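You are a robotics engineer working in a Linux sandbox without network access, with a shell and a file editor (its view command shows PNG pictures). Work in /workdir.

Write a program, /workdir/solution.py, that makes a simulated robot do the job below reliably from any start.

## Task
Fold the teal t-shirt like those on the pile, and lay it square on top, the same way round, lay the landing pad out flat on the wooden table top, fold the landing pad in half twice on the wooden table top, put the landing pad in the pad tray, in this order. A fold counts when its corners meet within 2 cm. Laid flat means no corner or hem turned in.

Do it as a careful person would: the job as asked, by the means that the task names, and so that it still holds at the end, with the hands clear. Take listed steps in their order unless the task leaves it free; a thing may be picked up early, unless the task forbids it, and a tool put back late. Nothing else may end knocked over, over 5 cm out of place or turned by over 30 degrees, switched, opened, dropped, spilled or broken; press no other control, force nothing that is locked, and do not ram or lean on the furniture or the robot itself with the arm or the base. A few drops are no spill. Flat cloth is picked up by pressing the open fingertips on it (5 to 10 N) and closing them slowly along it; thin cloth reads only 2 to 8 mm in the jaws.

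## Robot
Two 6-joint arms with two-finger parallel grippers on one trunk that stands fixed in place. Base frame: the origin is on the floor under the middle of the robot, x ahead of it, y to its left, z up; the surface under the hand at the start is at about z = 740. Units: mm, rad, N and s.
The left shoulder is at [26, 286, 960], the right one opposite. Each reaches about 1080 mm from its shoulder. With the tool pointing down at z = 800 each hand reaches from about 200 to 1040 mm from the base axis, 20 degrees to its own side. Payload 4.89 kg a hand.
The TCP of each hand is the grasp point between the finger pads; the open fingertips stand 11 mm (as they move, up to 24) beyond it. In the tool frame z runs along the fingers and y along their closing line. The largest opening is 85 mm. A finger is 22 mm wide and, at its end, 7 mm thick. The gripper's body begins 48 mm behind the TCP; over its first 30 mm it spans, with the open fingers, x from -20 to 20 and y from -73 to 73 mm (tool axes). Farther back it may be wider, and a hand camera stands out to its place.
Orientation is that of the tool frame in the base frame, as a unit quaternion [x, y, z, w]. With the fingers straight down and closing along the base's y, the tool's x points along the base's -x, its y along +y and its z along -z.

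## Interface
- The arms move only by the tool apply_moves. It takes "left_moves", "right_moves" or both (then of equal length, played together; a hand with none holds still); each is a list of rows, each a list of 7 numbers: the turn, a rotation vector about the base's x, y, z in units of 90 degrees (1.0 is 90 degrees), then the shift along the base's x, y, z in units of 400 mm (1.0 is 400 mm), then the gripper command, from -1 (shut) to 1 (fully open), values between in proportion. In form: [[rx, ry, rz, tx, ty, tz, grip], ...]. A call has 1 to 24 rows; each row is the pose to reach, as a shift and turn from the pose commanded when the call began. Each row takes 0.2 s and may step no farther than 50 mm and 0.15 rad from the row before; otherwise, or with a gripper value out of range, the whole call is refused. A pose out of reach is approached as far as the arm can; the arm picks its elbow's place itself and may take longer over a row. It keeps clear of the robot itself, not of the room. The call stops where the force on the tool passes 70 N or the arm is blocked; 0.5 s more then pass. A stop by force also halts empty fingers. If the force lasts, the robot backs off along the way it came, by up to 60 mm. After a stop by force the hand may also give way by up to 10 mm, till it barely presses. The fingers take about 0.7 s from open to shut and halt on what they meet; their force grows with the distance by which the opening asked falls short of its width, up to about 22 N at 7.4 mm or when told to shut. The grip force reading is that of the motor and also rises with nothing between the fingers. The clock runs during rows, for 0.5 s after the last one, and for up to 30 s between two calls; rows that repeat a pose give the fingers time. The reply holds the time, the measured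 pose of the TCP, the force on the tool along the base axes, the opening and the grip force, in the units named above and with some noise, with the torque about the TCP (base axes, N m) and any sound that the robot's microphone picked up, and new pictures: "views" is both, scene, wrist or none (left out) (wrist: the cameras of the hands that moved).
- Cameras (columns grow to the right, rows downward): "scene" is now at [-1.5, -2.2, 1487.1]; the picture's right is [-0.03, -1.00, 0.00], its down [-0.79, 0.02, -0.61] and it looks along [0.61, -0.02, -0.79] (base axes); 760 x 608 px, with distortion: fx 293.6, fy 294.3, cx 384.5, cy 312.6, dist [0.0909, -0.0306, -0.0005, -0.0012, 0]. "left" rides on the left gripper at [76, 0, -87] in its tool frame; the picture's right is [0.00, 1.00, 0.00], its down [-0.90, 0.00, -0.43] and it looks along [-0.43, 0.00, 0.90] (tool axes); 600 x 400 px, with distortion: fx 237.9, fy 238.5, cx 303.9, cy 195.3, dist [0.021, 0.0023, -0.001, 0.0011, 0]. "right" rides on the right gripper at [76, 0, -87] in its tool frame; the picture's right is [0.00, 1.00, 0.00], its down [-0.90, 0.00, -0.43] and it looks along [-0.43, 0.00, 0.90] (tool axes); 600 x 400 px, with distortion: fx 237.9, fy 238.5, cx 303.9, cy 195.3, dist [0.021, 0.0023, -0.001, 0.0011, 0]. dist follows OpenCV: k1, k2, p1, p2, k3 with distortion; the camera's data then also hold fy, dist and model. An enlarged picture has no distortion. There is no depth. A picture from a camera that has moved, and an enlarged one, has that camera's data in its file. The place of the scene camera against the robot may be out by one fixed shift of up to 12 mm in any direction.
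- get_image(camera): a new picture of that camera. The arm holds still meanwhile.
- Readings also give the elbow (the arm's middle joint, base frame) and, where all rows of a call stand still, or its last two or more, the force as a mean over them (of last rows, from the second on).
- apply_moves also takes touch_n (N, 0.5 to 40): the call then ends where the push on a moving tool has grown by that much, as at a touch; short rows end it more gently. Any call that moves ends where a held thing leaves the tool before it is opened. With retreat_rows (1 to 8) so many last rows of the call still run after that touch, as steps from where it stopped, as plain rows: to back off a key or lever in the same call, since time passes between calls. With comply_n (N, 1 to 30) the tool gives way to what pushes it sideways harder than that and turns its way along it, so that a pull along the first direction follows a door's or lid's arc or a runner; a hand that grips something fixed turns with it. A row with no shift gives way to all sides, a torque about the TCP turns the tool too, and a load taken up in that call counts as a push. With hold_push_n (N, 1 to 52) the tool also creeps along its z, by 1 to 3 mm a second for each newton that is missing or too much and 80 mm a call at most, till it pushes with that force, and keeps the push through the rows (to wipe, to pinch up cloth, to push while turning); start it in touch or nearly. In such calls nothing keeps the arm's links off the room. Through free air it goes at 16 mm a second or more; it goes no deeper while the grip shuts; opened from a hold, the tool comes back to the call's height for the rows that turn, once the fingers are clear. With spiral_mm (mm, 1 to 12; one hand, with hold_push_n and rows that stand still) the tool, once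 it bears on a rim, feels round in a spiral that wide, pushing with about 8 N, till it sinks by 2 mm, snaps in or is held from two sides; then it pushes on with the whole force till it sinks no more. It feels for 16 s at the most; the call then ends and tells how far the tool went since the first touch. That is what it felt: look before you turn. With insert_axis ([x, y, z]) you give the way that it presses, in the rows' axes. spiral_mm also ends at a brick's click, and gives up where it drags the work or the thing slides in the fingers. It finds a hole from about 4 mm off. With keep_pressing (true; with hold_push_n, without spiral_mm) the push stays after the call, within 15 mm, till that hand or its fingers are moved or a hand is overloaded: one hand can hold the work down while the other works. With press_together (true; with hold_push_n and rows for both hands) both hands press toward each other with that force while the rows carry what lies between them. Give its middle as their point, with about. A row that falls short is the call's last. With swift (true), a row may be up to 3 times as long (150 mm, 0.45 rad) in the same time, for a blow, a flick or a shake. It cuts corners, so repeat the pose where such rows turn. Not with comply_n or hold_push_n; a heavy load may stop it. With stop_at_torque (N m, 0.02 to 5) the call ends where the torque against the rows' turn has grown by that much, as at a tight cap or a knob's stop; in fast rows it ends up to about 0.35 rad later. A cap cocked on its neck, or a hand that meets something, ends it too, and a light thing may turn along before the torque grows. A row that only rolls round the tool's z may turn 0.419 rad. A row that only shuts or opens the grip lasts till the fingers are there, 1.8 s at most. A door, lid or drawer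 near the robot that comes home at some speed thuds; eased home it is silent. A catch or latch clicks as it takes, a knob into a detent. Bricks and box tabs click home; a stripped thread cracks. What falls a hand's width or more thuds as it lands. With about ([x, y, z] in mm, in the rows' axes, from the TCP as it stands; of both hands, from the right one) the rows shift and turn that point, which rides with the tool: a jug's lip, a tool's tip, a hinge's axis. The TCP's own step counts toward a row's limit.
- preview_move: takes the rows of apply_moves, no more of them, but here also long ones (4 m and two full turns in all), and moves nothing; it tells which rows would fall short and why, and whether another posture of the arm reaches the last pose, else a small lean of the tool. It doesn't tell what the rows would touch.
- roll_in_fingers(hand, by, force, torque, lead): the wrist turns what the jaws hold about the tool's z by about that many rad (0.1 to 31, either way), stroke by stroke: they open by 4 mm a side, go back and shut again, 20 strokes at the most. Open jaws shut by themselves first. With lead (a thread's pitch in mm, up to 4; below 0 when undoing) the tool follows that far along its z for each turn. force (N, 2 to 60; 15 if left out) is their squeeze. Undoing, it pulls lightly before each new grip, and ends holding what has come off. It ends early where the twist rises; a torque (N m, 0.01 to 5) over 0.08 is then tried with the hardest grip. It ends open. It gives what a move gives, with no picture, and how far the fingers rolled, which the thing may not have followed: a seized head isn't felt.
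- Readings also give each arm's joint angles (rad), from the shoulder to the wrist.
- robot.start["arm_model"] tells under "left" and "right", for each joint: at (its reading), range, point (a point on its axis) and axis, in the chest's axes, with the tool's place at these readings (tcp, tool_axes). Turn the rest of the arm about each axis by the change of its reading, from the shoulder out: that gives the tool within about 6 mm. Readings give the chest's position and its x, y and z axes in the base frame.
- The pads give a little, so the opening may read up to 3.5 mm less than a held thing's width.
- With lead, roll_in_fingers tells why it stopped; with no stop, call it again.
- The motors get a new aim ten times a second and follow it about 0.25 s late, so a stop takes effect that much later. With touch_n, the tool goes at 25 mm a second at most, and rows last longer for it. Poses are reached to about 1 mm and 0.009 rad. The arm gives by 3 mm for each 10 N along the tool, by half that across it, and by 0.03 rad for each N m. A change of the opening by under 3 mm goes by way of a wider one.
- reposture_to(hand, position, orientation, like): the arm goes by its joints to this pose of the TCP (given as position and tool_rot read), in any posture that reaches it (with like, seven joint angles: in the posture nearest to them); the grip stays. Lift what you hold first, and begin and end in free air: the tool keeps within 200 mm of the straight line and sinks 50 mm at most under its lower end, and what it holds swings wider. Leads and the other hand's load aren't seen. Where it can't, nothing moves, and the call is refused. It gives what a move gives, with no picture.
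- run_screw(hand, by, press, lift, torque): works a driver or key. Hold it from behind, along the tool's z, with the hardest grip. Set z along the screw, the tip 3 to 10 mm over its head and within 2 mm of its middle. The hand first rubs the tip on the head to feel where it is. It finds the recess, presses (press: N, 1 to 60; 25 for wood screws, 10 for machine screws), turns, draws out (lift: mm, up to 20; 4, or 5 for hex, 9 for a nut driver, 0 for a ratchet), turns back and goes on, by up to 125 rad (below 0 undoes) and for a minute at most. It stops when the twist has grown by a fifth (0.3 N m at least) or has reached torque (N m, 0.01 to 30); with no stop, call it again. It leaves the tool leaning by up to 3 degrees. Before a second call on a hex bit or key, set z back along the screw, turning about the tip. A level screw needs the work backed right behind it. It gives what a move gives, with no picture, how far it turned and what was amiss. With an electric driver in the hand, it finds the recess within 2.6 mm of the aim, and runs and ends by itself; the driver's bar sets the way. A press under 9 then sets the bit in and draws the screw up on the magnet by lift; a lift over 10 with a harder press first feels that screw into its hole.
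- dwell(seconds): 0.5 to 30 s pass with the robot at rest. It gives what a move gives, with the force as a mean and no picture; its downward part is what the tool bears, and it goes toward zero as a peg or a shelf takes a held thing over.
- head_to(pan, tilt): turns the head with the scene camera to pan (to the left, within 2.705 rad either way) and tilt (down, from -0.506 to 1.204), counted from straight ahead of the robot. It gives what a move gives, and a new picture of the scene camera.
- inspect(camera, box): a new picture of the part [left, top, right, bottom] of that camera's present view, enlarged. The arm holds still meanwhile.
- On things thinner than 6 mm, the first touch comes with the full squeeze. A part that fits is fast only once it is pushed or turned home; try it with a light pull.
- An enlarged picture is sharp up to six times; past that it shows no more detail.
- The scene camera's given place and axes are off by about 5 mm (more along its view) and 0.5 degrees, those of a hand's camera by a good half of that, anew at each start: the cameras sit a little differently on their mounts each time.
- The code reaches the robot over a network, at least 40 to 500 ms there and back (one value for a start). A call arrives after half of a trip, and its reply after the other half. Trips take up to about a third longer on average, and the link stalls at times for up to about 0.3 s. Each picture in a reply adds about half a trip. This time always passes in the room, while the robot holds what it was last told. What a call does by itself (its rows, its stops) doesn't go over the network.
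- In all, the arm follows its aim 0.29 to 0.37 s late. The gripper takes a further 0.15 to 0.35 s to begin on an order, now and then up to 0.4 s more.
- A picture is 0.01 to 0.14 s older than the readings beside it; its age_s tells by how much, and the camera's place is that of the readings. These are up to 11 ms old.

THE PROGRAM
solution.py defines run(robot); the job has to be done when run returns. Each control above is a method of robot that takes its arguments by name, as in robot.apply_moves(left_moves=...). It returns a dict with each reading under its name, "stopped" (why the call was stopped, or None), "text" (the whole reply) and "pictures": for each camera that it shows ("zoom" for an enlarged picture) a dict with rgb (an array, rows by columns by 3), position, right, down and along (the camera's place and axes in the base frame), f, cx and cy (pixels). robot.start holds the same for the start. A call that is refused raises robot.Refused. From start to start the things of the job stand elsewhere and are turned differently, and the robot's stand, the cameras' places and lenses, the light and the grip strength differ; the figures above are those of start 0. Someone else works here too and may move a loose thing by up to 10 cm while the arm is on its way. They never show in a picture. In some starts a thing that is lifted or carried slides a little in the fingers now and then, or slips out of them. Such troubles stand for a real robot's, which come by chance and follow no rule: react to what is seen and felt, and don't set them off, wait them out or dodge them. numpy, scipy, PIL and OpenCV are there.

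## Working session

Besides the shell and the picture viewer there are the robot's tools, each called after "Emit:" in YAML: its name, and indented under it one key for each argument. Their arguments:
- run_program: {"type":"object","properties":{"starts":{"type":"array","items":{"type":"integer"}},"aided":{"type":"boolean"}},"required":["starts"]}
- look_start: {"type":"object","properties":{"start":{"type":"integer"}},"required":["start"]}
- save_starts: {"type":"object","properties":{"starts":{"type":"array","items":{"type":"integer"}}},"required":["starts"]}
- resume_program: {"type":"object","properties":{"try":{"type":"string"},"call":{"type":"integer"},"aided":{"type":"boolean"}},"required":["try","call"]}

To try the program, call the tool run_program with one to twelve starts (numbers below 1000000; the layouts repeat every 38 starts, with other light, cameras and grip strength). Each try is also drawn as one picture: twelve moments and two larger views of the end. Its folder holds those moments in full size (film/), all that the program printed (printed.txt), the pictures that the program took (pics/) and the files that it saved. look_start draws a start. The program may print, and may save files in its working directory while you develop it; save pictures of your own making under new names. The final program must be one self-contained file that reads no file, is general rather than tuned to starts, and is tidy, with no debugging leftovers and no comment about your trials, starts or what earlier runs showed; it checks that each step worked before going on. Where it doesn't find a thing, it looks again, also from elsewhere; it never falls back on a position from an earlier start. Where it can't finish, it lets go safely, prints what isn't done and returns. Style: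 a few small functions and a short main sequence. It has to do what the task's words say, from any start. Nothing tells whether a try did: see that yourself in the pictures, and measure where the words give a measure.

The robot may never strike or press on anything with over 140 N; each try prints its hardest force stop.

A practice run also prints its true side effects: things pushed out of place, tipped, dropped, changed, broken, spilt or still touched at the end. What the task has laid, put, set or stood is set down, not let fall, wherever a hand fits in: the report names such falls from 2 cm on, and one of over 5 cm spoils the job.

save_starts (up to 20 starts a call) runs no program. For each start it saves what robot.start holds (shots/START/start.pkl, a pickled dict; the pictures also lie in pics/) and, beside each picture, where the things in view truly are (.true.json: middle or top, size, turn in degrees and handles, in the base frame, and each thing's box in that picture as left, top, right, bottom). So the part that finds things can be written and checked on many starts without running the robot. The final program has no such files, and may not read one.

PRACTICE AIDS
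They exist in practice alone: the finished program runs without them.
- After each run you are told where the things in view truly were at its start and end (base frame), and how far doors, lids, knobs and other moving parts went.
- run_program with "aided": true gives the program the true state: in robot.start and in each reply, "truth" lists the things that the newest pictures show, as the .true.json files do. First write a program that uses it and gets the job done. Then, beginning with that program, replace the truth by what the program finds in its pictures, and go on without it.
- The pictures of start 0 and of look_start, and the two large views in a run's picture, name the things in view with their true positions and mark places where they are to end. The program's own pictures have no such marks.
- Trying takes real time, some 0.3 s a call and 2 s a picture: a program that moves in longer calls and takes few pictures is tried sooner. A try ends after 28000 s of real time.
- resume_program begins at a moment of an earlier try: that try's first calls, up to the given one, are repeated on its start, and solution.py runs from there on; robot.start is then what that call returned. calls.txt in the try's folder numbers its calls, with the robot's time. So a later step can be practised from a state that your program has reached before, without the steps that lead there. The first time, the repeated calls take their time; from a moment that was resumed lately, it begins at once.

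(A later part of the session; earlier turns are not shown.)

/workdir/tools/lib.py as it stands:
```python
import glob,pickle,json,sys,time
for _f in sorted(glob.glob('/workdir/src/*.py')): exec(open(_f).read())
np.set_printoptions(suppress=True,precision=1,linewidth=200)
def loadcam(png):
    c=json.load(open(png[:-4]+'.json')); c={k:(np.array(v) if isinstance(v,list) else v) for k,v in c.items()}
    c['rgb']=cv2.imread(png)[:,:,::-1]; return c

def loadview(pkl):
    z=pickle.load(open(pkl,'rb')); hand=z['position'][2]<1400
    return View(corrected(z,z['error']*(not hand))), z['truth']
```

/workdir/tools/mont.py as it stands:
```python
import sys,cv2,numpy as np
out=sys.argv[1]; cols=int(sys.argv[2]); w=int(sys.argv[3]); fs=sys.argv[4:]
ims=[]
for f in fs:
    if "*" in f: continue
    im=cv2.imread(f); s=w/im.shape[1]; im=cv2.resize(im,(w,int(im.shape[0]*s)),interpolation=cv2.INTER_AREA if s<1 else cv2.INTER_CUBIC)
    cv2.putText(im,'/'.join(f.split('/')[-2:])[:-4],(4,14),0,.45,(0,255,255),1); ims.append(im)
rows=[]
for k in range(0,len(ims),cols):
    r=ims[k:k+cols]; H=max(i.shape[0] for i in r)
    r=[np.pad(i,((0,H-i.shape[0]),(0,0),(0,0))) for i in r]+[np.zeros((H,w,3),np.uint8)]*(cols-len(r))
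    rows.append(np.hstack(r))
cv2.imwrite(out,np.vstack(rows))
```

```bash
cd /workdir && cat dev/spy.py dev/padonly.py dev/x.py dev/v36.py; cat tools/rb.sh tools/last.sh tools/steps.sh tools/sub.py; ls tools; ls runs | tail -20
```

```text
import pickle, time, sys, os, re, traceback
T0 = time.time(); BUDGET = 9999
STD = ("time_s", "left_", "right_", "chest", "head", "left joints", "right joints", "stops so far")
np.set_printoptions(suppress=True, precision=2, linewidth=200)
I = lambda v: str(np.round(v).astype(int).tolist()).replace(" ", "")
_m = re.search(r"start(\d+)", os.getcwd()); K = int(_m.group(1)) if _m else 0


class Spy:
    def __init__(s, robot):
        s.r = robot; s.start = robot.start; s.Refused = robot.Refused; s.truth = {}; s.n = 0; s.calls = 0; s.last = robot.start; s.zoom = None
        sys.stdout = open("log.txt", "w", buffering=1)
        s.note(robot.start)

    def note(s, r):
        t = r.get("truth") or []
        for o in t if isinstance(t, list) else t.get("things", []):
            if o["name"].startswith("folded") and o["centre"][2] < 760: continue
            s.truth.setdefault(o["name"], {}).update(o)
            old = s.truth.get("_" + o["name"])
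            if "corners" in o and (old is None or np.abs(np.array(old) - o["own_corners"]).max() > 2):
                s.truth["_" + o["name"]] = o["own_corners"]
                print("    TRUE", o["name"][:4], str([o["own_corners"], o.get("neck"), o["top_z"], o["lies_open"]]).replace(".0,", ",").replace(".0]", "]").replace(" ", ""))

    def __getattr__(s, name):
        def call(**kw):
            if s.last["time_s"] - s.start["time_s"] > BUDGET: raise TimeoutError("budget")
            r = getattr(s.r, name)(**kw)
            s.calls += 1
            if name == "apply_moves":
                s.last = r
                for l in r["text"].split("\n"):
                    if not l.startswith(STD): print("   ! call", s.calls, l[:200])
                s.say("   hold" if "hold_push_n" in kw else "      ")
            s.zoom = r.get("pictures", {}).get("zoom", s.zoom)
            s.note(r)
            return r
        return call

    def say(s, tag=""):
        L = s.last
        print(tag, "#%d t=%.0f w=%.0f" % (s.calls, L["time_s"], time.time() - T0), *["%s %s F%s o%.1f g%.0f" % (h[0], I(L[h + "_position"]), I(L[h + "_wrist_force"]), L[h + "_opening"], L[h + "_grip_force"]) for h in HANDS])

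    def keep(s, name):
        s.n += 1
        name = "%02d_%s" % (s.n, name)
        pickle.dump({**s.zoom, "truth": s.truth, "error": s.bench.eye.error}, open(name + ".pkl", "wb"))
        cv2.imwrite(name + ".png", s.zoom["rgb"][:, :, ::-1])


FITS = []
_fitted = Frame.fitted.__func__
def _fit(cls, outline, near):
    FITS.append(_fitted(cls, outline, near)); return FITS[-1]
Frame.fitted = classmethod(_fit)


def spread(c3):
    d = np.linalg.norm(c3[:, None] - c3, axis=2)
    return d.max() if d.max() < 250 else np.sort(d)[:, 1].max()


def watched(step):
    def inner(bench, *a, **k):
        s = bench.arms.robot; s.bench = bench; name = step.__name__; verdict = "ok"; out = None
        print("BEGIN", name, "#%d" % s.calls)
        try:
            out = step(bench, *a, **k)
            return out
        except Exception as e:
            verdict = "FAIL " + str(e); raise
        finally:
            if name in ("draw_out", "shake_out") and verdict == "ok": Frame.fitted(bench.find("pad", 2), 0)
            if name != "even_corners": s.keep(name)
            f = FITS[-1] if FITS else Frame((0, 0), 0); t = ""
            shirt = name in SHIRT_STEPS
            o = s.truth.get("teal t-shirt" if shirt else "landing pad")
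            if name == "corner_stack": f = a[0]; t = "seen %s %s " % (I(out[0]), I(out[1])) if out else ""
            if name == "even_corners" and out is not None: t = "apart %.0f " % out
            if o and name != "survey":
                c3 = np.array(o["own_corners"]); c = f.local(c3[:, :2])
                if shirt: t = "corners %s neck %s" % (I(c), I(f.local(o["neck"][:2])))
                elif name in ("lay_flat", "draw_out", "hang_out", "shake_out"): t = "sides " + I(np.linalg.norm(c - np.roll(c, 1, 0), axis=1)) + " diag " + I(np.linalg.norm(c[:2] - c[2:], axis=1)) + " turn %.1f" % heading((c3[3] - c3[0])[:2])
                elif name == "fold_once": t = "pairs %s %s max %.0f" % (I(c[0] - c[3]), I(c[1] - c[2]), spread(c3))
                elif name == "corner_stack": t += "true %s z %s max %.0f" % (I(c[np.abs(c).max(1) < 80]), I(c3[:, 2] - 740), spread(c3))
                elif name == "take_doubled": t = "centres top %.1f bottom %.1f" % (c[:2, 0].mean(), c[2:, 0].mean())
                else: t += "corners %s max %.0f" % (I(c - c.mean(0)), spread(c3))
                t += " top %d open %.2f" % (o["top_z"] - 740, o["lies_open"])
            if o and name in ("survey", "stack"): t += " pile " + I(f.local(s.truth["folded teal t-shirt"]["centre"][:2]))
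            print("STEP", name, "t=%.0f" % s.last["time_s"], I(f.centre), "%.2f" % f.angle, "size", I(f.size), t, verdict)
    inner.__name__ = step.__name__
    return inner


SHIRT_STEPS = ("survey", "fold_sides", "fold_across", "stack")
for _n in SHIRT_STEPS + ("hang_out", "draw_out", "shake_out", "lay_flat", "fold_once", "take_doubled", "fold_again", "corner_stack", "even_corners", "put_in_tray"): globals()[_n] = watched(globals()[_n])
_run = run
def run(robot):
    try: _run(Spy(robot))
    except Exception: print("Gave up", traceback.format_exc()[-400:].replace("\n", "|"))

def dump(bench):
    a = bench.arms
    o = bench.find("t-shirt", 3); c = o.mean(0); p = bench.seen["pile"].mean(0)
    a.go({"right": pose(c, 100, 0, opening=48)}, {"right": pose(c, 0, 0, opening=48)})
    now = a.at("right"); a.play([{"right": moved(now, opening=x)} for x in (48, 0, 0)], hold_push_n=7.5)
    a.go({"right": pose(c + (0, -100), 330)}, {"right": pose(p + (0, -200), 330)}, {"right": pose(p + (0, -200), 300, opening=60)}, pace=46)
    del bench.seen["t-shirt"]

def snap(bench, name, places, height=10):
    bench.eye.look(places, height); bench.arms.robot.keep(name)

def run(robot):
    bench = Bench(Spy(robot))
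    try:
        survey(bench); dump(bench); trial(bench)
    except Exception as e:
        print("Gave up", traceback.format_exc()[-600:] if not isinstance(e, Failed) else e)

STARTS = [76, 78, 79, 80, 83, 84, 85, 86, 88, 89, 92, 98]
VAR = STARTS.index(K) if K in STARTS else 0

def hand_snap(bench, name, hands=HANDS, box=(100, 30, 500, 330)):
    for h in hands:
        bench.eye.robot.inspect(camera=h, box=list(box)); bench.arms.robot.keep(name + "_" + h)

def true_corners(bench):
    return np.array(bench.arms.robot.truth["landing pad"]["own_corners"])


def trial(bench, first=True):
    pad = attempt(1, fold_pad, bench, iter([first]))
    tray = attempt(2, put_in_tray, bench, pad)
    attempt(2, even_corners, bench, tray.angle + 1.5 * QUARTER, TRAY_FLOOR)
    bench.find("pad", 10); bench.arms.robot.keep("end")

def note(bench, tag, f, pic=True):
    arms = bench.arms
    bench.eye.look(Frame(f.centre, f.angle, (380, 260)).rim(), 40)
    if pic: arms.robot.keep(tag)
    c = true_corners(bench)
    print("STEP", tag, I(f.local(c[:, :2])), I(c[:, 2] - 740), "d03", I(np.r_[f.local(c[0, :2]) - f.local(c[3, :2]), c[0, 2] - c[3, 2]]), "d12", I(np.r_[f.local(c[1, :2]) - f.local(c[2, :2]), c[1, 2] - c[2, 2]]), arms.opening("left"), arms.opening("right"), "T %.1f" % arms.tension(), "top", arms.robot.truth["landing pad"]["top_z"] - 740)

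STARTS = [76, 78, 79, 80, 83, 84, 85, 86, 77, 81, 99, 107]
VAR = STARTS.index(K) if K in STARTS else 0; BUDGET = 330
TILTS, _l = [((-0.5, -0.7), 0.36), ((-0.5, -0.7), 0.52), ((0.2, -0.2), 0.36), ((0.2, -0.7), 0.36)][VAR % 4]
QUARTERED = np.multiply(DOUBLED, (1, 1, _l / 0.6, 0)) + (0, 3, 0, 0)
def trial(bench):
    pad = attempt(1, fold_pad, bench, iter([True]))
    attempt(1, put_in_tray, bench, pad)
def even_corners(*a): return 0

D, SHUT, SPUSH = 10, 30, 3
def nudge(bench, stack, tips, floor=0):
    arms = bench.arms
    a, b = min(tips, key=lambda t: t[1]), max(tips, key=lambda t: t[1])
    wide = min(b[1] - a[1] + 2 * (D + 11) + 12, 85)
    p = pose(stack.at(*(a + b) / 2 - (D, 0)), floor + 2 - shortfall(wide), wrap(stack.angle - np.pi), opening=wide)
    arms.go({"left": moved(p, 30 * UP)}, {"left": p}, pace=20)
    arms.play([{"left": moved(arms.at("left"), (shortfall(wide) - shortfall(o)) * UP, o)} for o in np.interp(range(-2, 9), (0, 5), (wide, SHUT))], hold_push_n=SPUSH)
    hand_snap(bench, "squeezed", ["left"], (200, 110, 410, 268))
    c = true_corners(bench); print("STEP squeezed", I(stack.local(c[:, :2])), I(c[:, 2] - 740), arms.opening("left"))
    arms.go({"left": moved(arms.at("left"), 0 * UP, wide - 10)}, {"left": moved(arms.at("left"), 0 * UP, wide - 10)}, {"left": moved(p, 50 * UP)}, pace=12)

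def resumed(bench):
    pack = Frame.fitted(bench.find("pad", 10), 0.3)
    angle = pack.angle + 1.5 * QUARTER
    stack = Frame(farthest(bench.seen["pad"], angle), angle)
    bench.arms.go({"left": pose(stack.at(-35), 140, wrap(angle - np.pi), opening=60)})
    for k in range(ROUNDS):
        top, others = corner_stack(bench, stack, 0)
        nudge(bench, stack, others + [top])
    corner_stack(bench, stack, 0)
    bench.find("pad", 10); bench.arms.robot.keep("end")

U0, U1, O0, O1, CPUSH = -40, -2, 74, 26, 4
def nudge(bench, stack, tips, floor=0):
    arms = bench.arms
    a, b = min(tips, key=lambda t: t[1]), max(tips, key=lambda t: t[1])
    tip = Frame(stack.at(*(a + b) / 2), stack.angle); s2 = b[1] - a[1]
    U0 = -26 - s2 / 2; U1 = U0 + s2 + 6; O1 = O0 - RATE * (s2 + 6)
    start, end = ({"left": pose(tip.at(u), 8 - shortfall(o), wrap(stack.angle - np.pi), opening=o), "right": pose(tip.at(-205), 10, wrap(stack.angle - QUARTER))} for u, o in ((U0, O0), (U1, O1)))
    arms.go({h: moved(p, 130 * UP) for h, p in start.items()}, {h: moved(p, 50 * UP) for h, p in start.items()})
    arms.go(start, pace=25)
    start, end = eased(start), eased(end)
    arms.play([{h: p + (end[h] - p) * part for h, p in start.items()} for part in np.r_[0, 0, np.linspace(0, 1, 14)]], hold_push_n=CPUSH)
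    arms.go({h: moved(arms.at(h), 50 * UP) for h in end})

RATE = 1.2
def looked(bench, angle, floor):
    stack = Frame(farthest(bench.find("pad", floor + 3), angle), angle)
    bench.arms.go({"left": pose(stack.at(-35), 140, wrap(angle - np.pi), opening=60)})
    top, others = corner_stack(bench, stack, floor)
    return stack, others + [top]

def resumed(bench):
    pack = Frame.fitted(bench.find("pad", 10), 0.3)
    stack, tips = looked(bench, pack.angle + 1.5 * QUARTER, 0)
    nudge(bench, stack, tips)
    corner_stack(bench, stack, 0)
    tray = put_in_tray(bench, pack)
    looked(bench, tray.angle + 1.5 * QUARTER, 4)

IN, WIDE, TLEAN, TPUSH, TV = 36, 52, 0.0, 7.5, 14
def rel(bench, f, tag):
    c = true_corners(bench); l = f.local(c[:, :2]); print("STEP", tag, "rel c0", I(l[1:] - l[0]), I(c[:, 2] - 740), "o", bench.arms.opening("left"))

def put_in_tray(bench, pack):
    outline = bench.find("pad", 10)
    pack = Frame.fitted(outline, pack.angle)
    tray = Frame.fitted(bench.find("tray", TRAY_RIM - 10), heading(bench.seen["tray"].mean(0) - pack.at(-200)))
    fold = pack.turned(-1).edges(outline, -TV)[0]
    grip = {"left": pose(pack.at(fold - IN + WIDE / 2, TV), 8, wrap(pack.angle + QUARTER - 0.3, np.pi) + 0.3, TLEAN * pack.axes[0], WIDE)}
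    bench.approach("pad", grip); rel(bench, pack, "before")
    if SNAP: bench.arms.go(grip); hand_snap(bench, "open", ["left"], (180, 110, 420, 290))
    bench.pinch(grip, pack.centre, TPUSH); rel(bench, pack, "pinched")
    if SNAP: hand_snap(bench, "pinched", ["left"], (180, 110, 420, 290))
    conf = bench.eye.confirm
    def confirm(*a):
        rel(bench, tray, "lifted")
        if SNAP: hand_snap(bench, "lifted", ["left"], (150, 70, 450, 295))
    bench.eye.confirm = confirm
    bench.tow("left", pack, Frame(tray.at(0, -10), tray.angle), "tray", INTO_TRAY)
    bench.eye.confirm = conf
    bench.find("pad", 14); rel(bench, tray, "towed")
    return tray
put_in_tray = watched(put_in_tray)

def resumed(bench):
    put_in_tray(bench, Frame.fitted(bench.find("pad", 10), 0.3))
#!/bin/sh
cd /workdir && tools/build.sh dev/spy.py dev/padonly.py dev/errs.py dev/res.py "$@"; date
#!/bin/sh
cd /workdir && date; d=$(ls -d runs/* | tail -1); echo $d; rm -f $d/*take_doubled.png; grep -E "STEP|Gave|   !|Error" $d/log.txt | cut -c1-200; python3 tools/layers.py ${d#runs/}; python3 tools/mont.py my/m.png 4 400 $d/[0-9]*.png
#!/bin/sh
# steps.sh RUN [pattern]
cd /workdir; for d in runs/$1_*; do echo "== ${d#*start} L$(( ${d#*start} % 38 ))"; grep -E "^(STEP (${2:-.})|VAR|Gave|   !|[A-Za-z]*Error)" $d/log.txt | sed -E 's/^STEP //; s/t=[0-9]+ \[[-0-9,]*\] [-0-9.]* //; s/size \[0,0\] //; s/ ok$//; s/; the commanded.*//; s/ \(the readings.*//; /^(corner_stack|take_d)/s/ top [0-9]+ open [0-9.]+//; s/^corner_stack/ cs/' | cut -c1-170; done
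import glob
def sub(a, b):
    hits=[p for p in glob.glob('/workdir/src/*.py') if a in open(p).read()]
    assert len(hits)==1 and open(hits[0]).read().count(a)==1,(a,hits)
    s=open(hits[0]).read(); open(hits[0],'w').write(s.replace(a,b))
def cut(a, z, b):
    """replace from a up to (not including) z"""
    hits=[p for p in glob.glob('/workdir/src/*.py') if a in open(p).read()]
    assert len(hits)==1,(a,hits)
    s=open(hits[0]).read(); i=s.index(a); j=s.index(z,i+1) if z else len(s)
    open(hits[0],'w').write(s[:i]+b+s[j:])
build.sh
calchk.py
crop.py
ed.py
errs.py
feas.py
fitarm.py
hang.py
last.sh
layers.py
lib.py
mont.py
plan.py
probe.py
probe2.py
rb.sh
starts.py
starts2.py
steps.sh
sub.py
toptest.py
vis.py
039_start82
040_start82
041_start82
042_start82
043_start82
044_start82
045_start82
046_start82
047_start107
047_start76
047_start77
047_start78
047_start79
047_start80
047_start81
047_start83
047_start84
047_start85
047_start86
047_start99
```

```bash
cd /workdir && tools/steps.sh 047 'draw_out|hang_out|lay_flat|fold_once|fold_again' | cut -c1-150; cat tools/plan.py | head -40; ls shots | head -50 | tr '\n' ' '
```

```text
== 107 L31
hang_out size [204,176] sides [371,383,373,375] diag [531,531] turn -0.5 top 6 open 1.00 FAIL the pad's corners were not free
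hang_out size [204,176] sides [356,382,375,381] diag [533,524] turn -0.5 top 13 open 1.00 FAIL the pad's corners were not free
hang_out size [204,176] sides [376,378,374,370] diag [530,530] turn -0.0 top 7 open 1.00
lay_flat size [385,379] sides [376,378,374,370] diag [530,530] turn -0.0 top 7 open 1.00
fold_once size [198,384] pairs [-2,11] [-7,0] max 11 top 14 open 0.53
fold_again size [236,244] corners [[23,72],[18,55],[-41,-61],[0,-66]] max 147 top 38 open 0.33
Gave up the second fold came out askew
== 76 L0
hang_out size [202,174] sides [372,381,377,376] diag [537,528] turn -0.0 top 6 open 1.00
lay_flat size [380,377] sides [372,381,377,376] diag [537,528] turn -0.0 top 6 open 1.00
fold_once size [194,385] pairs [-2,14] [-7,4] max 14 top 13 open 0.54
fold_again size [201,187] corners [[6,9],[-1,4],[-2,-9],[-3,-5]] max 20 top 45 open 0.25
== 77 L1
draw_out size [271,363] sides [206,376,299,220] diag [308,448] turn 0.1 top 52 open 0.54
   ! call 48 stopped in row 1 (left hand): the held thing left the tool
hang_out size [271,363] sides [205,314,275,220] diag [294,409] turn 0.2 top 50 open 0.51 FAIL a pinch missed the cloth
   ! call 59 stopped in row 6 (left hand): the force on the tool passed its limit at 70 N
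hang_out size [271,363] sides [228,379,377,326] diag [482,429] turn -0.1 top 37 open 0.88
lay_flat size [370,370] sides [228,379,377,326] diag [482,429] turn -0.1 top 37 open 0.88 FAIL the pad does not lie flat
hang_out size [370,370] sides [323,370,375,342] diag [531,462] turn -0.3 top 18 open 0.94
lay_flat size [375,379] sides [323,370,375,342] diag [531,462] turn -0.3 top 18 open 0.94 FAIL the pad does not lie flat
hang_out size [375,379] sides [356,380,373,348] diag [533,497] turn -0.1 top 10 open 1.00
lay_flat size [386,377] sides [356,380,373,348] diag [533,497] turn -0.1 top 10 open 1.00 FAIL the pad does not lie flat
hang_out size [386,377] sides [355,378,376,297] diag [534,454] turn -0.2 top 43 open 0.99
lay_flat size [389,373] sides [360,377,376,314] diag [534,471] turn -0.2 top 19 open 1.00 FAIL the pad does not lie flat
Gave up the pad does not lie flat
== 78 L2
hang_out size [208,177] sides [377,380,377,379] diag [540,530] turn -0.0 top 4 open 1.00
lay_flat size [385,382] sides [377,380,377,379] diag [540,530] turn -0.0 top 4 open 1.00
fold_once size [198,385] pairs [-2,13] [-6,5] max 13 top 14 open 0.54
fold_again size [204,195] corners [[-8,-11],[17,24],[-3,-6],[-6,-7]] max 43 top 40 open 0.27
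== 79 L3
hang_out size [203,175] sides [375,379,377,379] diag [537,531] turn -0.0 top 4 open 1.00
lay_flat size [386,382] sides [375,379,377,379] diag [537,531] turn -0.0 top 4 open 1.00
fold_once size [197,385] pairs [-7,10] [-6,4] max 12 top 12 open 0.54
fold_again size [203,196] corners [[12,16],[0,-1],[-8,-13],[-4,-3]] max 35 top 26 open 0.28
== 80 L4
hang_out size [206,174] sides [374,380,378,380] diag [539,530] turn 0.1 top 4 open 1.00
lay_flat size [384,382] sides [374,380,378,380] diag [539,530] turn 0.1 top 4 open 1.00
fold_once size [195,385] pairs [-4,16] [-5,6] max 16 top 12 open 0.53
fold_again size [225,229] corners [[7,65],[14,56],[-30,-36],[9,-85]] max 149 top 36 open 0.31
Gave up the second fold came out askew
== 81 L5
draw_out size [273,362] sides [198,377,301,222] diag [304,449] turn 0.1 top 51 open 0.55
hang_out size [273,362] sides [249,319,350,337] diag [418,462] turn 0.3 top 29 open 0.84
lay_flat size [362,349] sides [249,319,350,337] diag [418,462] turn 0.3 top 29 open 0.84 FAIL the pad does not lie flat
hang_out size [362,349] sides [334,370,371,327] diag [526,461] turn -0.2 top 24 open 0.94
lay_flat size [387,362] sides [334,370,371,327] diag [526,461] turn -0.2 top 24 open 0.94 FAIL the pad does not lie flat
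   ! call 97 stopped in row 7 (right hand): the force on the tool passed its limit at 70 N
hang_out size [387,362] sides [363,380,365,368] diag [530,514] turn -0.0 top 19 open 0.99
lay_flat size [383,379] sides [363,380,365,368] diag [530,514] turn -0.0 top 19 open 0.99 FAIL the pad does not lie flat
hang_out size [383,379] sides [370,376,374,375] diag [534,523] turn -0.0 top 8 open 1.00
lay_flat size [382,379] sides [370,376,374,375] diag [534,523] turn -0.0 top 8 open 1.00
fold_once size [203,359] pairs [-6,12] [-3,4] max 13 top 15 open 0.54
fold_again size [359,203] corners [[192,-10],[-184,14],[-188,11],[181,-16]] max 13 top 15 open 0.54 FAIL budget
Gave up n step(bench, *known)
TimeoutError: budget
== 83 L7
hang_out size [202,174] sides [344,379,377,380] diag [540,506] turn -0.1 top 19 open 0.99 FAIL the pad's corners were not free
hang_out size [202,174] sides [344,381,378,381] diag [540,507] turn -0.2 top 20 open 1.00 FAIL the pad's corners were not free
hang_out size [202,174] sides [377,380,377,378] diag [541,528] turn -0.0 top 5 open 1.00
lay_flat size [386,381] sides [377,380,377,378] diag [541,528] turn -0.0 top 5 open 1.00
fold_once size [198,387] pairs [1,15] [-6,11] max 15 top 15 open 0.54
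fold_again size [198,191] corners [[18,9],[3,6],[-8,-5],[-13,-11]] max 36 top 39 open 0.25
== 84 L8
hang_out size [201,172] sides [350,380,378,379] diag [541,509] turn 0.1 top 19 open 1.00 FAIL the pad's corners were not free
hang_out size [201,172] sides [361,379,377,379] diag [541,516] turn 0.1 top 17 open 1.00 FAIL the pad's corners were not free
   ! call 56 stopped in row 2 (right hand): the force on the tool passed its limit at 70 N
hang_out size [201,172] sides [377,381,375,378] diag [541,528] turn -0.0 top 6 open 1.00
lay_flat size [388,381] sides [377,381,375,378] diag [541,528] turn -0.0 top 6 open 1.00
fold_once size [196,386] pairs [-4,12] [-4,8] max 13 top 14 open 0.54
fold_again size [194,210] corners [[4,8],[9,8],[-7,-6],[-6,-9]] max 23 top 39 open 0.27
== 85 L9
hang_out size [202,174] sides [337,380,379,380] diag [541,502] turn -0.3 top 22 open 0.98 FAIL the pad's corners were not free
hang_out size [202,174] sides [376,379,374,376] diag [537,527] turn -0.0 top 5 open 1.00
lay_flat size [386,380] sides [376,379,374,376] diag [537,527] turn -0.0 top 5 open 1.00
fold_once size [199,387] pairs [-2,15] [-8,4] max 15 top 14 open 0.54
fold_again size [199,190] corners [[1,9],[10,8],[-5,-11],[-5,-5]] max 24 top 37 open 0.27
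== 86 L10
hang_out size [206,177] sides [336,379,377,379] diag [540,498] turn -0.1 top 20 open 0.97 FAIL the pad's corners were not free
hang_out size [206,177] sides [375,379,376,380] diag [537,530] turn -0.0 top 6 open 1.00
lay_flat size [385,381] sides [375,379,376,380] diag [537,530] turn -0.0 top 6 open 1.00
fold_once size [196,385] pairs [0,8] [-5,8] max 10 top 14 open 0.54
fold_again size [201,187] corners [[7,4],[4,4],[-5,-7],[-6,-1]] max 17 top 39 open 0.25
== 99 L23
draw_out size [273,365] sides [201,376,300,218] diag [299,450] turn 0.1 top 51 open 0.54
   ! call 47 stopped in row 7 (right hand): the force on the tool passed its limit at 70 N
hang_out size [273,365] sides [344,361,373,341] diag [529,472] turn -0.1 top 13 open 0.99
lay_flat size [385,370] sides [344,361,373,341] diag [529,472] turn -0.1 top 13 open 0.99 FAIL the pad does not lie flat
hang_out size [385,370] sides [336,299,375,255] diag [480,418] turn -0.2 top 26 open 0.87
lay_flat size [379,330] sides [336,299,375,255] diag [480,418] turn -0.2 top 26 open 0.87 FAIL the pad does not lie flat
hang_out size [379,330] sides [376,274,374,299] diag [469,474] turn 0.1 top 19 open 0.89
lay_flat size [385,336] sides [376,274,374,299] diag [469,474] turn 0.1 top 19 open 0.89 FAIL the pad does not lie flat
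hang_out size [385,336] sides [374,289,376,304] diag [482,475] turn 0.1 top 19 open 0.90
lay_flat size [381,338] sides [374,289,376,304] diag [482,475] turn 0.1 top 19 open 0.90 FAIL the pad does not lie flat
Gave up the pad does not lie flat
exec(open('/workdir/tools/lib.py').read())
L=pickle.load(open('/workdir/my/layouts.pkl','rb'))
class FA:
    def __init__(s): s.p={}; s.bad=0
    def at(s,h): return s.p[h]
    def tension(s): return 3
    def go(s,*steps,pace=0):
        for st in steps:
            if len(st)==2 and s.p:
                for t in (.25,.5,.75,1):
                    if arm_gap(eased({h:s.p[h]+(st[h]-s.p[h])*t for h in HANDS}))<14: s.bad+=1
            s.p=dict(st)
    def let_go(s,*a): pass
class B(Bench):
    def __init__(s): s.arms=FA(); s.seen={}
    def take(s,thing,left,right,height=0,turns=ALONG,**k):
        s.arms.p=abreast(*between(left,right),0,0,0,turns); s.arms.bad=0 if feasible(s.arms.p) else 100
for k,th in L.items():
    t0=time.time(); b=B(); T=np.array(th['wooden table top']['top'][:2]); t=th['pad tray']
    tray=Frame(t.get('top',t.get('centre'))[:2],np.radians(t['yaw']),(290,290)); pile=Frame(T+(-160,-405),0,(229,189))
    C=np.array(th['landing pad']['own_corners'])[:,:2]
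    b.table=Frame(T,0,(730,1580)).rim(); b.seen={'tray':tray.rim(),'pile':Frame(pile.centre,0,(250,215)).rim(),'pad':evenly(C)}
    out=[]
    def rep(f): out.append('%s %.2f%s'%((f.centre-T).astype(int),f.angle,' BAD%d'%b.arms.bad if b.arms.bad else '')); return f
    try:
        b.take('t-shirt',T+(-314,95),T+(84,95),4,(-QUARTER,-QUARTER)); f=rep(b.lay('t-shirt',[Frame(T+(-80,-40),.87,(189,432))],SIDES_UNDER))
        b.seen['t-shirt']=evenly(f.rim()); rep(b.halve('t-shirt',f.turned(-1),[Frame(pile.at(0,340),0,pile.size)],HEM_UNDER,(20,20))); del b.seen['t-shirt']
        b.pinched=[]; g=corner_grips(b,b.seen['pad']); fr,h=between(*g); b.take('pad',fr.at(0,138),fr.at(0,-138),turns=ACROSS)
        f=rep(b.lay('pad',[Frame((560,-30),0,(400,400))],SPREAD)); f.size[:]=380; b.seen['pad']=evenly(f.rim())
        f=rep(b.halve('pad',f,[Frame((540,-30),float(sys.argv[1]),(190,380))],DOUBLED)); b.seen['pad']=evenly(f.rim())
        tr=Frame.fitted(evenly(tray.rim()),QUARTER/2)
        f=rep(b.halve('pad',f.lengthwise(),[Frame(q.at(-320),q.angle,(190,190)) for q in map(tr.turned,(-1,0,1))],DOUBLED,(9,17)))
        tr=Frame.fitted(evenly(tray.rim()),heading(tray.centre-f.at(-200))); out.append('tray %.2f %s'%(tr.angle,tr.local(f.centre).astype(int)))
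    except Failed as e: out.append(str(e))
    print(k,T.astype(int),' | '.join(out),'%.1fs'%(time.time()-t0))
0 1 10 11 12 13 14 15 16 17 18 19 2 20 21 22 23 24 25 26 27 28 29 3 30 31 32 33 34 35 36 37 4 5 6 7 8 9 
```

```bash
cd /workdir && ls runs/047_start77/*.png runs/047_start99/*.png | tr '\n' ' '; ls shots/7; python3 - <<'E'
import pickle,numpy as np
L=pickle.load(open('/workdir/my/layouts.pkl','rb'))
for k,th in L.items():
    T=np.array(th['wooden table top']['top'][:2]); C=np.array(th['landing pad']['own_corners'])
    t=th['pad tray']
    print(k,T.astype(int),str((C-[*T,740]).round().astype(int).tolist()).replace(' ',''), 'tray',(np.array(t.get('top',t.get('centre'))[:2])-T).astype(int), int(t['yaw']))
E
```

```text
runs/047_start77/01_survey.png runs/047_start77/02_draw_out.png runs/047_start77/03_hang_out.png runs/047_start77/04_hang_out.png runs/047_start77/05_lay_flat.png runs/047_start77/06_hang_out.png runs/047_start77/07_lay_flat.png runs/047_start77/08_hang_out.png runs/047_start77/09_lay_flat.png runs/047_start77/10_hang_out.png runs/047_start77/11_lay_flat.png runs/047_start77/film.png runs/047_start99/01_survey.png runs/047_start99/02_draw_out.png runs/047_start99/03_hang_out.png runs/047_start99/04_lay_flat.png runs/047_start99/05_hang_out.png runs/047_start99/06_lay_flat.png runs/047_start99/07_hang_out.png runs/047_start99/08_lay_flat.png runs/047_start99/09_hang_out.png runs/047_start99/10_lay_flat.png runs/047_start99/film.png pics
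start.pkl
0 [ 705 -300] [[-403,585,-9],[-350,207,1],[24,255,4],[-30,634,1]] tray [205 636] -171
1 [ 555 -250] [[-309,483,14],[-312,273,1],[-96,277,1],[-98,468,1]] tray [110 615] -89
2 [ 605 -150] [[-395,595,-9],[-398,213,-12],[-24,204,7],[-19,585,1]] tray [198 438] -163
3 [ 705 -150] [[-392,585,-54],[-392,206,-9],[-19,242,8],[-61,621,1]] tray [163 403] 1
4 [ 705 -300] [[-381,589,1],[-355,208,1],[22,228,6],[-3,608,1]] tray [190 473] -64
5 [ 655 -250] [[-309,483,14],[-312,273,1],[-96,277,1],[-98,468,1]] tray [ 81 527] 84
6 [ 655 -100] [[-364,614,1],[-378,232,1],[-2,211,5],[13,592,7]] tray [155 590] 25
7 [ 655 -200] [[-396,631,-13],[-388,252,-54],[-57,213,9],[-24,593,1]] tray [132 596] 6
8 [ 605 -250] [[-393,586,-55],[-396,207,-14],[-25,238,8],[-62,617,1]] tray [127 625] -18
9 [ 655 -200] [[-336,658,1],[-396,290,-50],[-68,188,7],[29,556,1]] tray [175 577] 174
10 [ 705 -100] [[-396,625,-7],[-390,243,-2],[-13,244,9],[-19,626,1]] tray [151 427] -1
11 [ 705 -250] [[-309,483,14],[-312,273,1],[-96,277,1],[-98,469,1]] tray [148 583] -20
12 [ 755 -200] [[-399,595,-8],[-379,214,1],[-1,230,12],[-23,610,1]] tray [139 644] -5
13 [ 755 -150] [[-392,584,-53],[-388,207,-2],[-13,248,8],[-60,627,1]] tray [163 507] -106
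14 [ 655 -100] [[-309,483,14],[-312,273,1],[-96,277,1],[-98,468,1]] tray [ 83 590] -5
15 [ 605 -200] [[-309,483,14],[-312,273,1],[-96,277,1],[-98,468,1]] tray [158 472] -51
16 [ 705 -200] [[-396,605,-7],[-378,224,1],[0,238,11],[-20,618,1]] tray [165 602] 13
17 [ 705 -250] [[-403,585,-10],[-352,207,1],[23,254,5],[-30,632,1]] tray [154 638] -175
18 [ 655 -200] [[-401,578,-29],[-371,200,1],[5,240,11],[-39,618,1]] tray [187 427] 170
19 [ 655 -200] [[-392,619,-33],[-388,238,-35],[-36,232,8],[-35,613,1]] tray [145 588] 163
20 [ 755 -150] [[-396,609,-11],[-389,229,-35],[-38,207,13],[-22,588,1]] tray [193 434] 108
21 [ 605 -150] [[-393,621,-30],[-383,242,-56],[-57,213,10],[-34,593,1]] tray [141 590] -15
22 [ 755 -250] [[-359,649,1],[-389,276,-57],[-72,192,13],[9,563,1]] tray [150 600] 34
23 [ 605 -250] [[-309,483,14],[-312,273,1],[-96,277,1],[-98,468,1]] tray [103 636] 8
24 [ 655 -200] [[-370,636,1],[-398,256,-10],[-25,220,11],[6,600,1]] tray [231 639] -91
25 [ 655 -150] [[-400,609,-15],[-391,228,-4],[-14,240,9],[-27,603,1]] tray [125 495] -127
26 [ 755 -150] [[-367,663,1],[-391,295,-84],[-103,189,1],[-3,558,1]] tray [211 501] 84
27 [ 655 -150] [[-309,483,14],[-312,273,1],[-96,277,1],[-98,468,1]] tray [-10 659] 3
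28 [ 705 -200] [[-309,483,14],[-312,273,1],[-96,277,1],[-98,469,1]] tray [105 467] -20
29 [ 605 -200] [[-309,483,14],[-312,273,1],[-96,277,1],[-98,468,1]] tray [107 505] -99
30 [ 655 -300] [[-403,570,-53],[-342,201,1],[25,292,1],[-72,661,1]] tray [186 475] 31
31 [ 655 -200] [[-355,679,1],[-387,317,-91],[-114,194,1],[3,557,8]] tray [177 559] 137
32 [ 755 -150] [[-309,483,14],[-312,273,1],[-96,277,1],[-98,468,1]] tray [ 83 577] 2
33 [ 705 -100] [[-396,597,-40],[-395,216,-10],[-21,238,9],[-47,618,1]] tray [211 562] 106
34 [ 705 -150] [[-389,603,-53],[-392,224,-43],[-49,223,8],[-53,605,1]] tray [101 556] -86
35 [ 705 -150] [[-396,596,-39],[-390,215,-34],[-36,219,11],[-46,600,1]] tray [122 529] -175
36 [ 755 -250] [[-394,608,-31],[-398,228,-18],[-29,230,10],[-34,607,1]] tray [122 554] 83
37 [ 755 -300] [[-386,599,1],[-375,217,1],[3,222,9],[-8,603,1]] tray [179 526] -175
```

```bash
cd /workdir && python3 tools/mont.py my/m.png 4 420 runs/047_start77/0[2579]*.png runs/047_start99/0[2468]*.png runs/047_start81/0[2468]*.png
```

```text
(no output)
```

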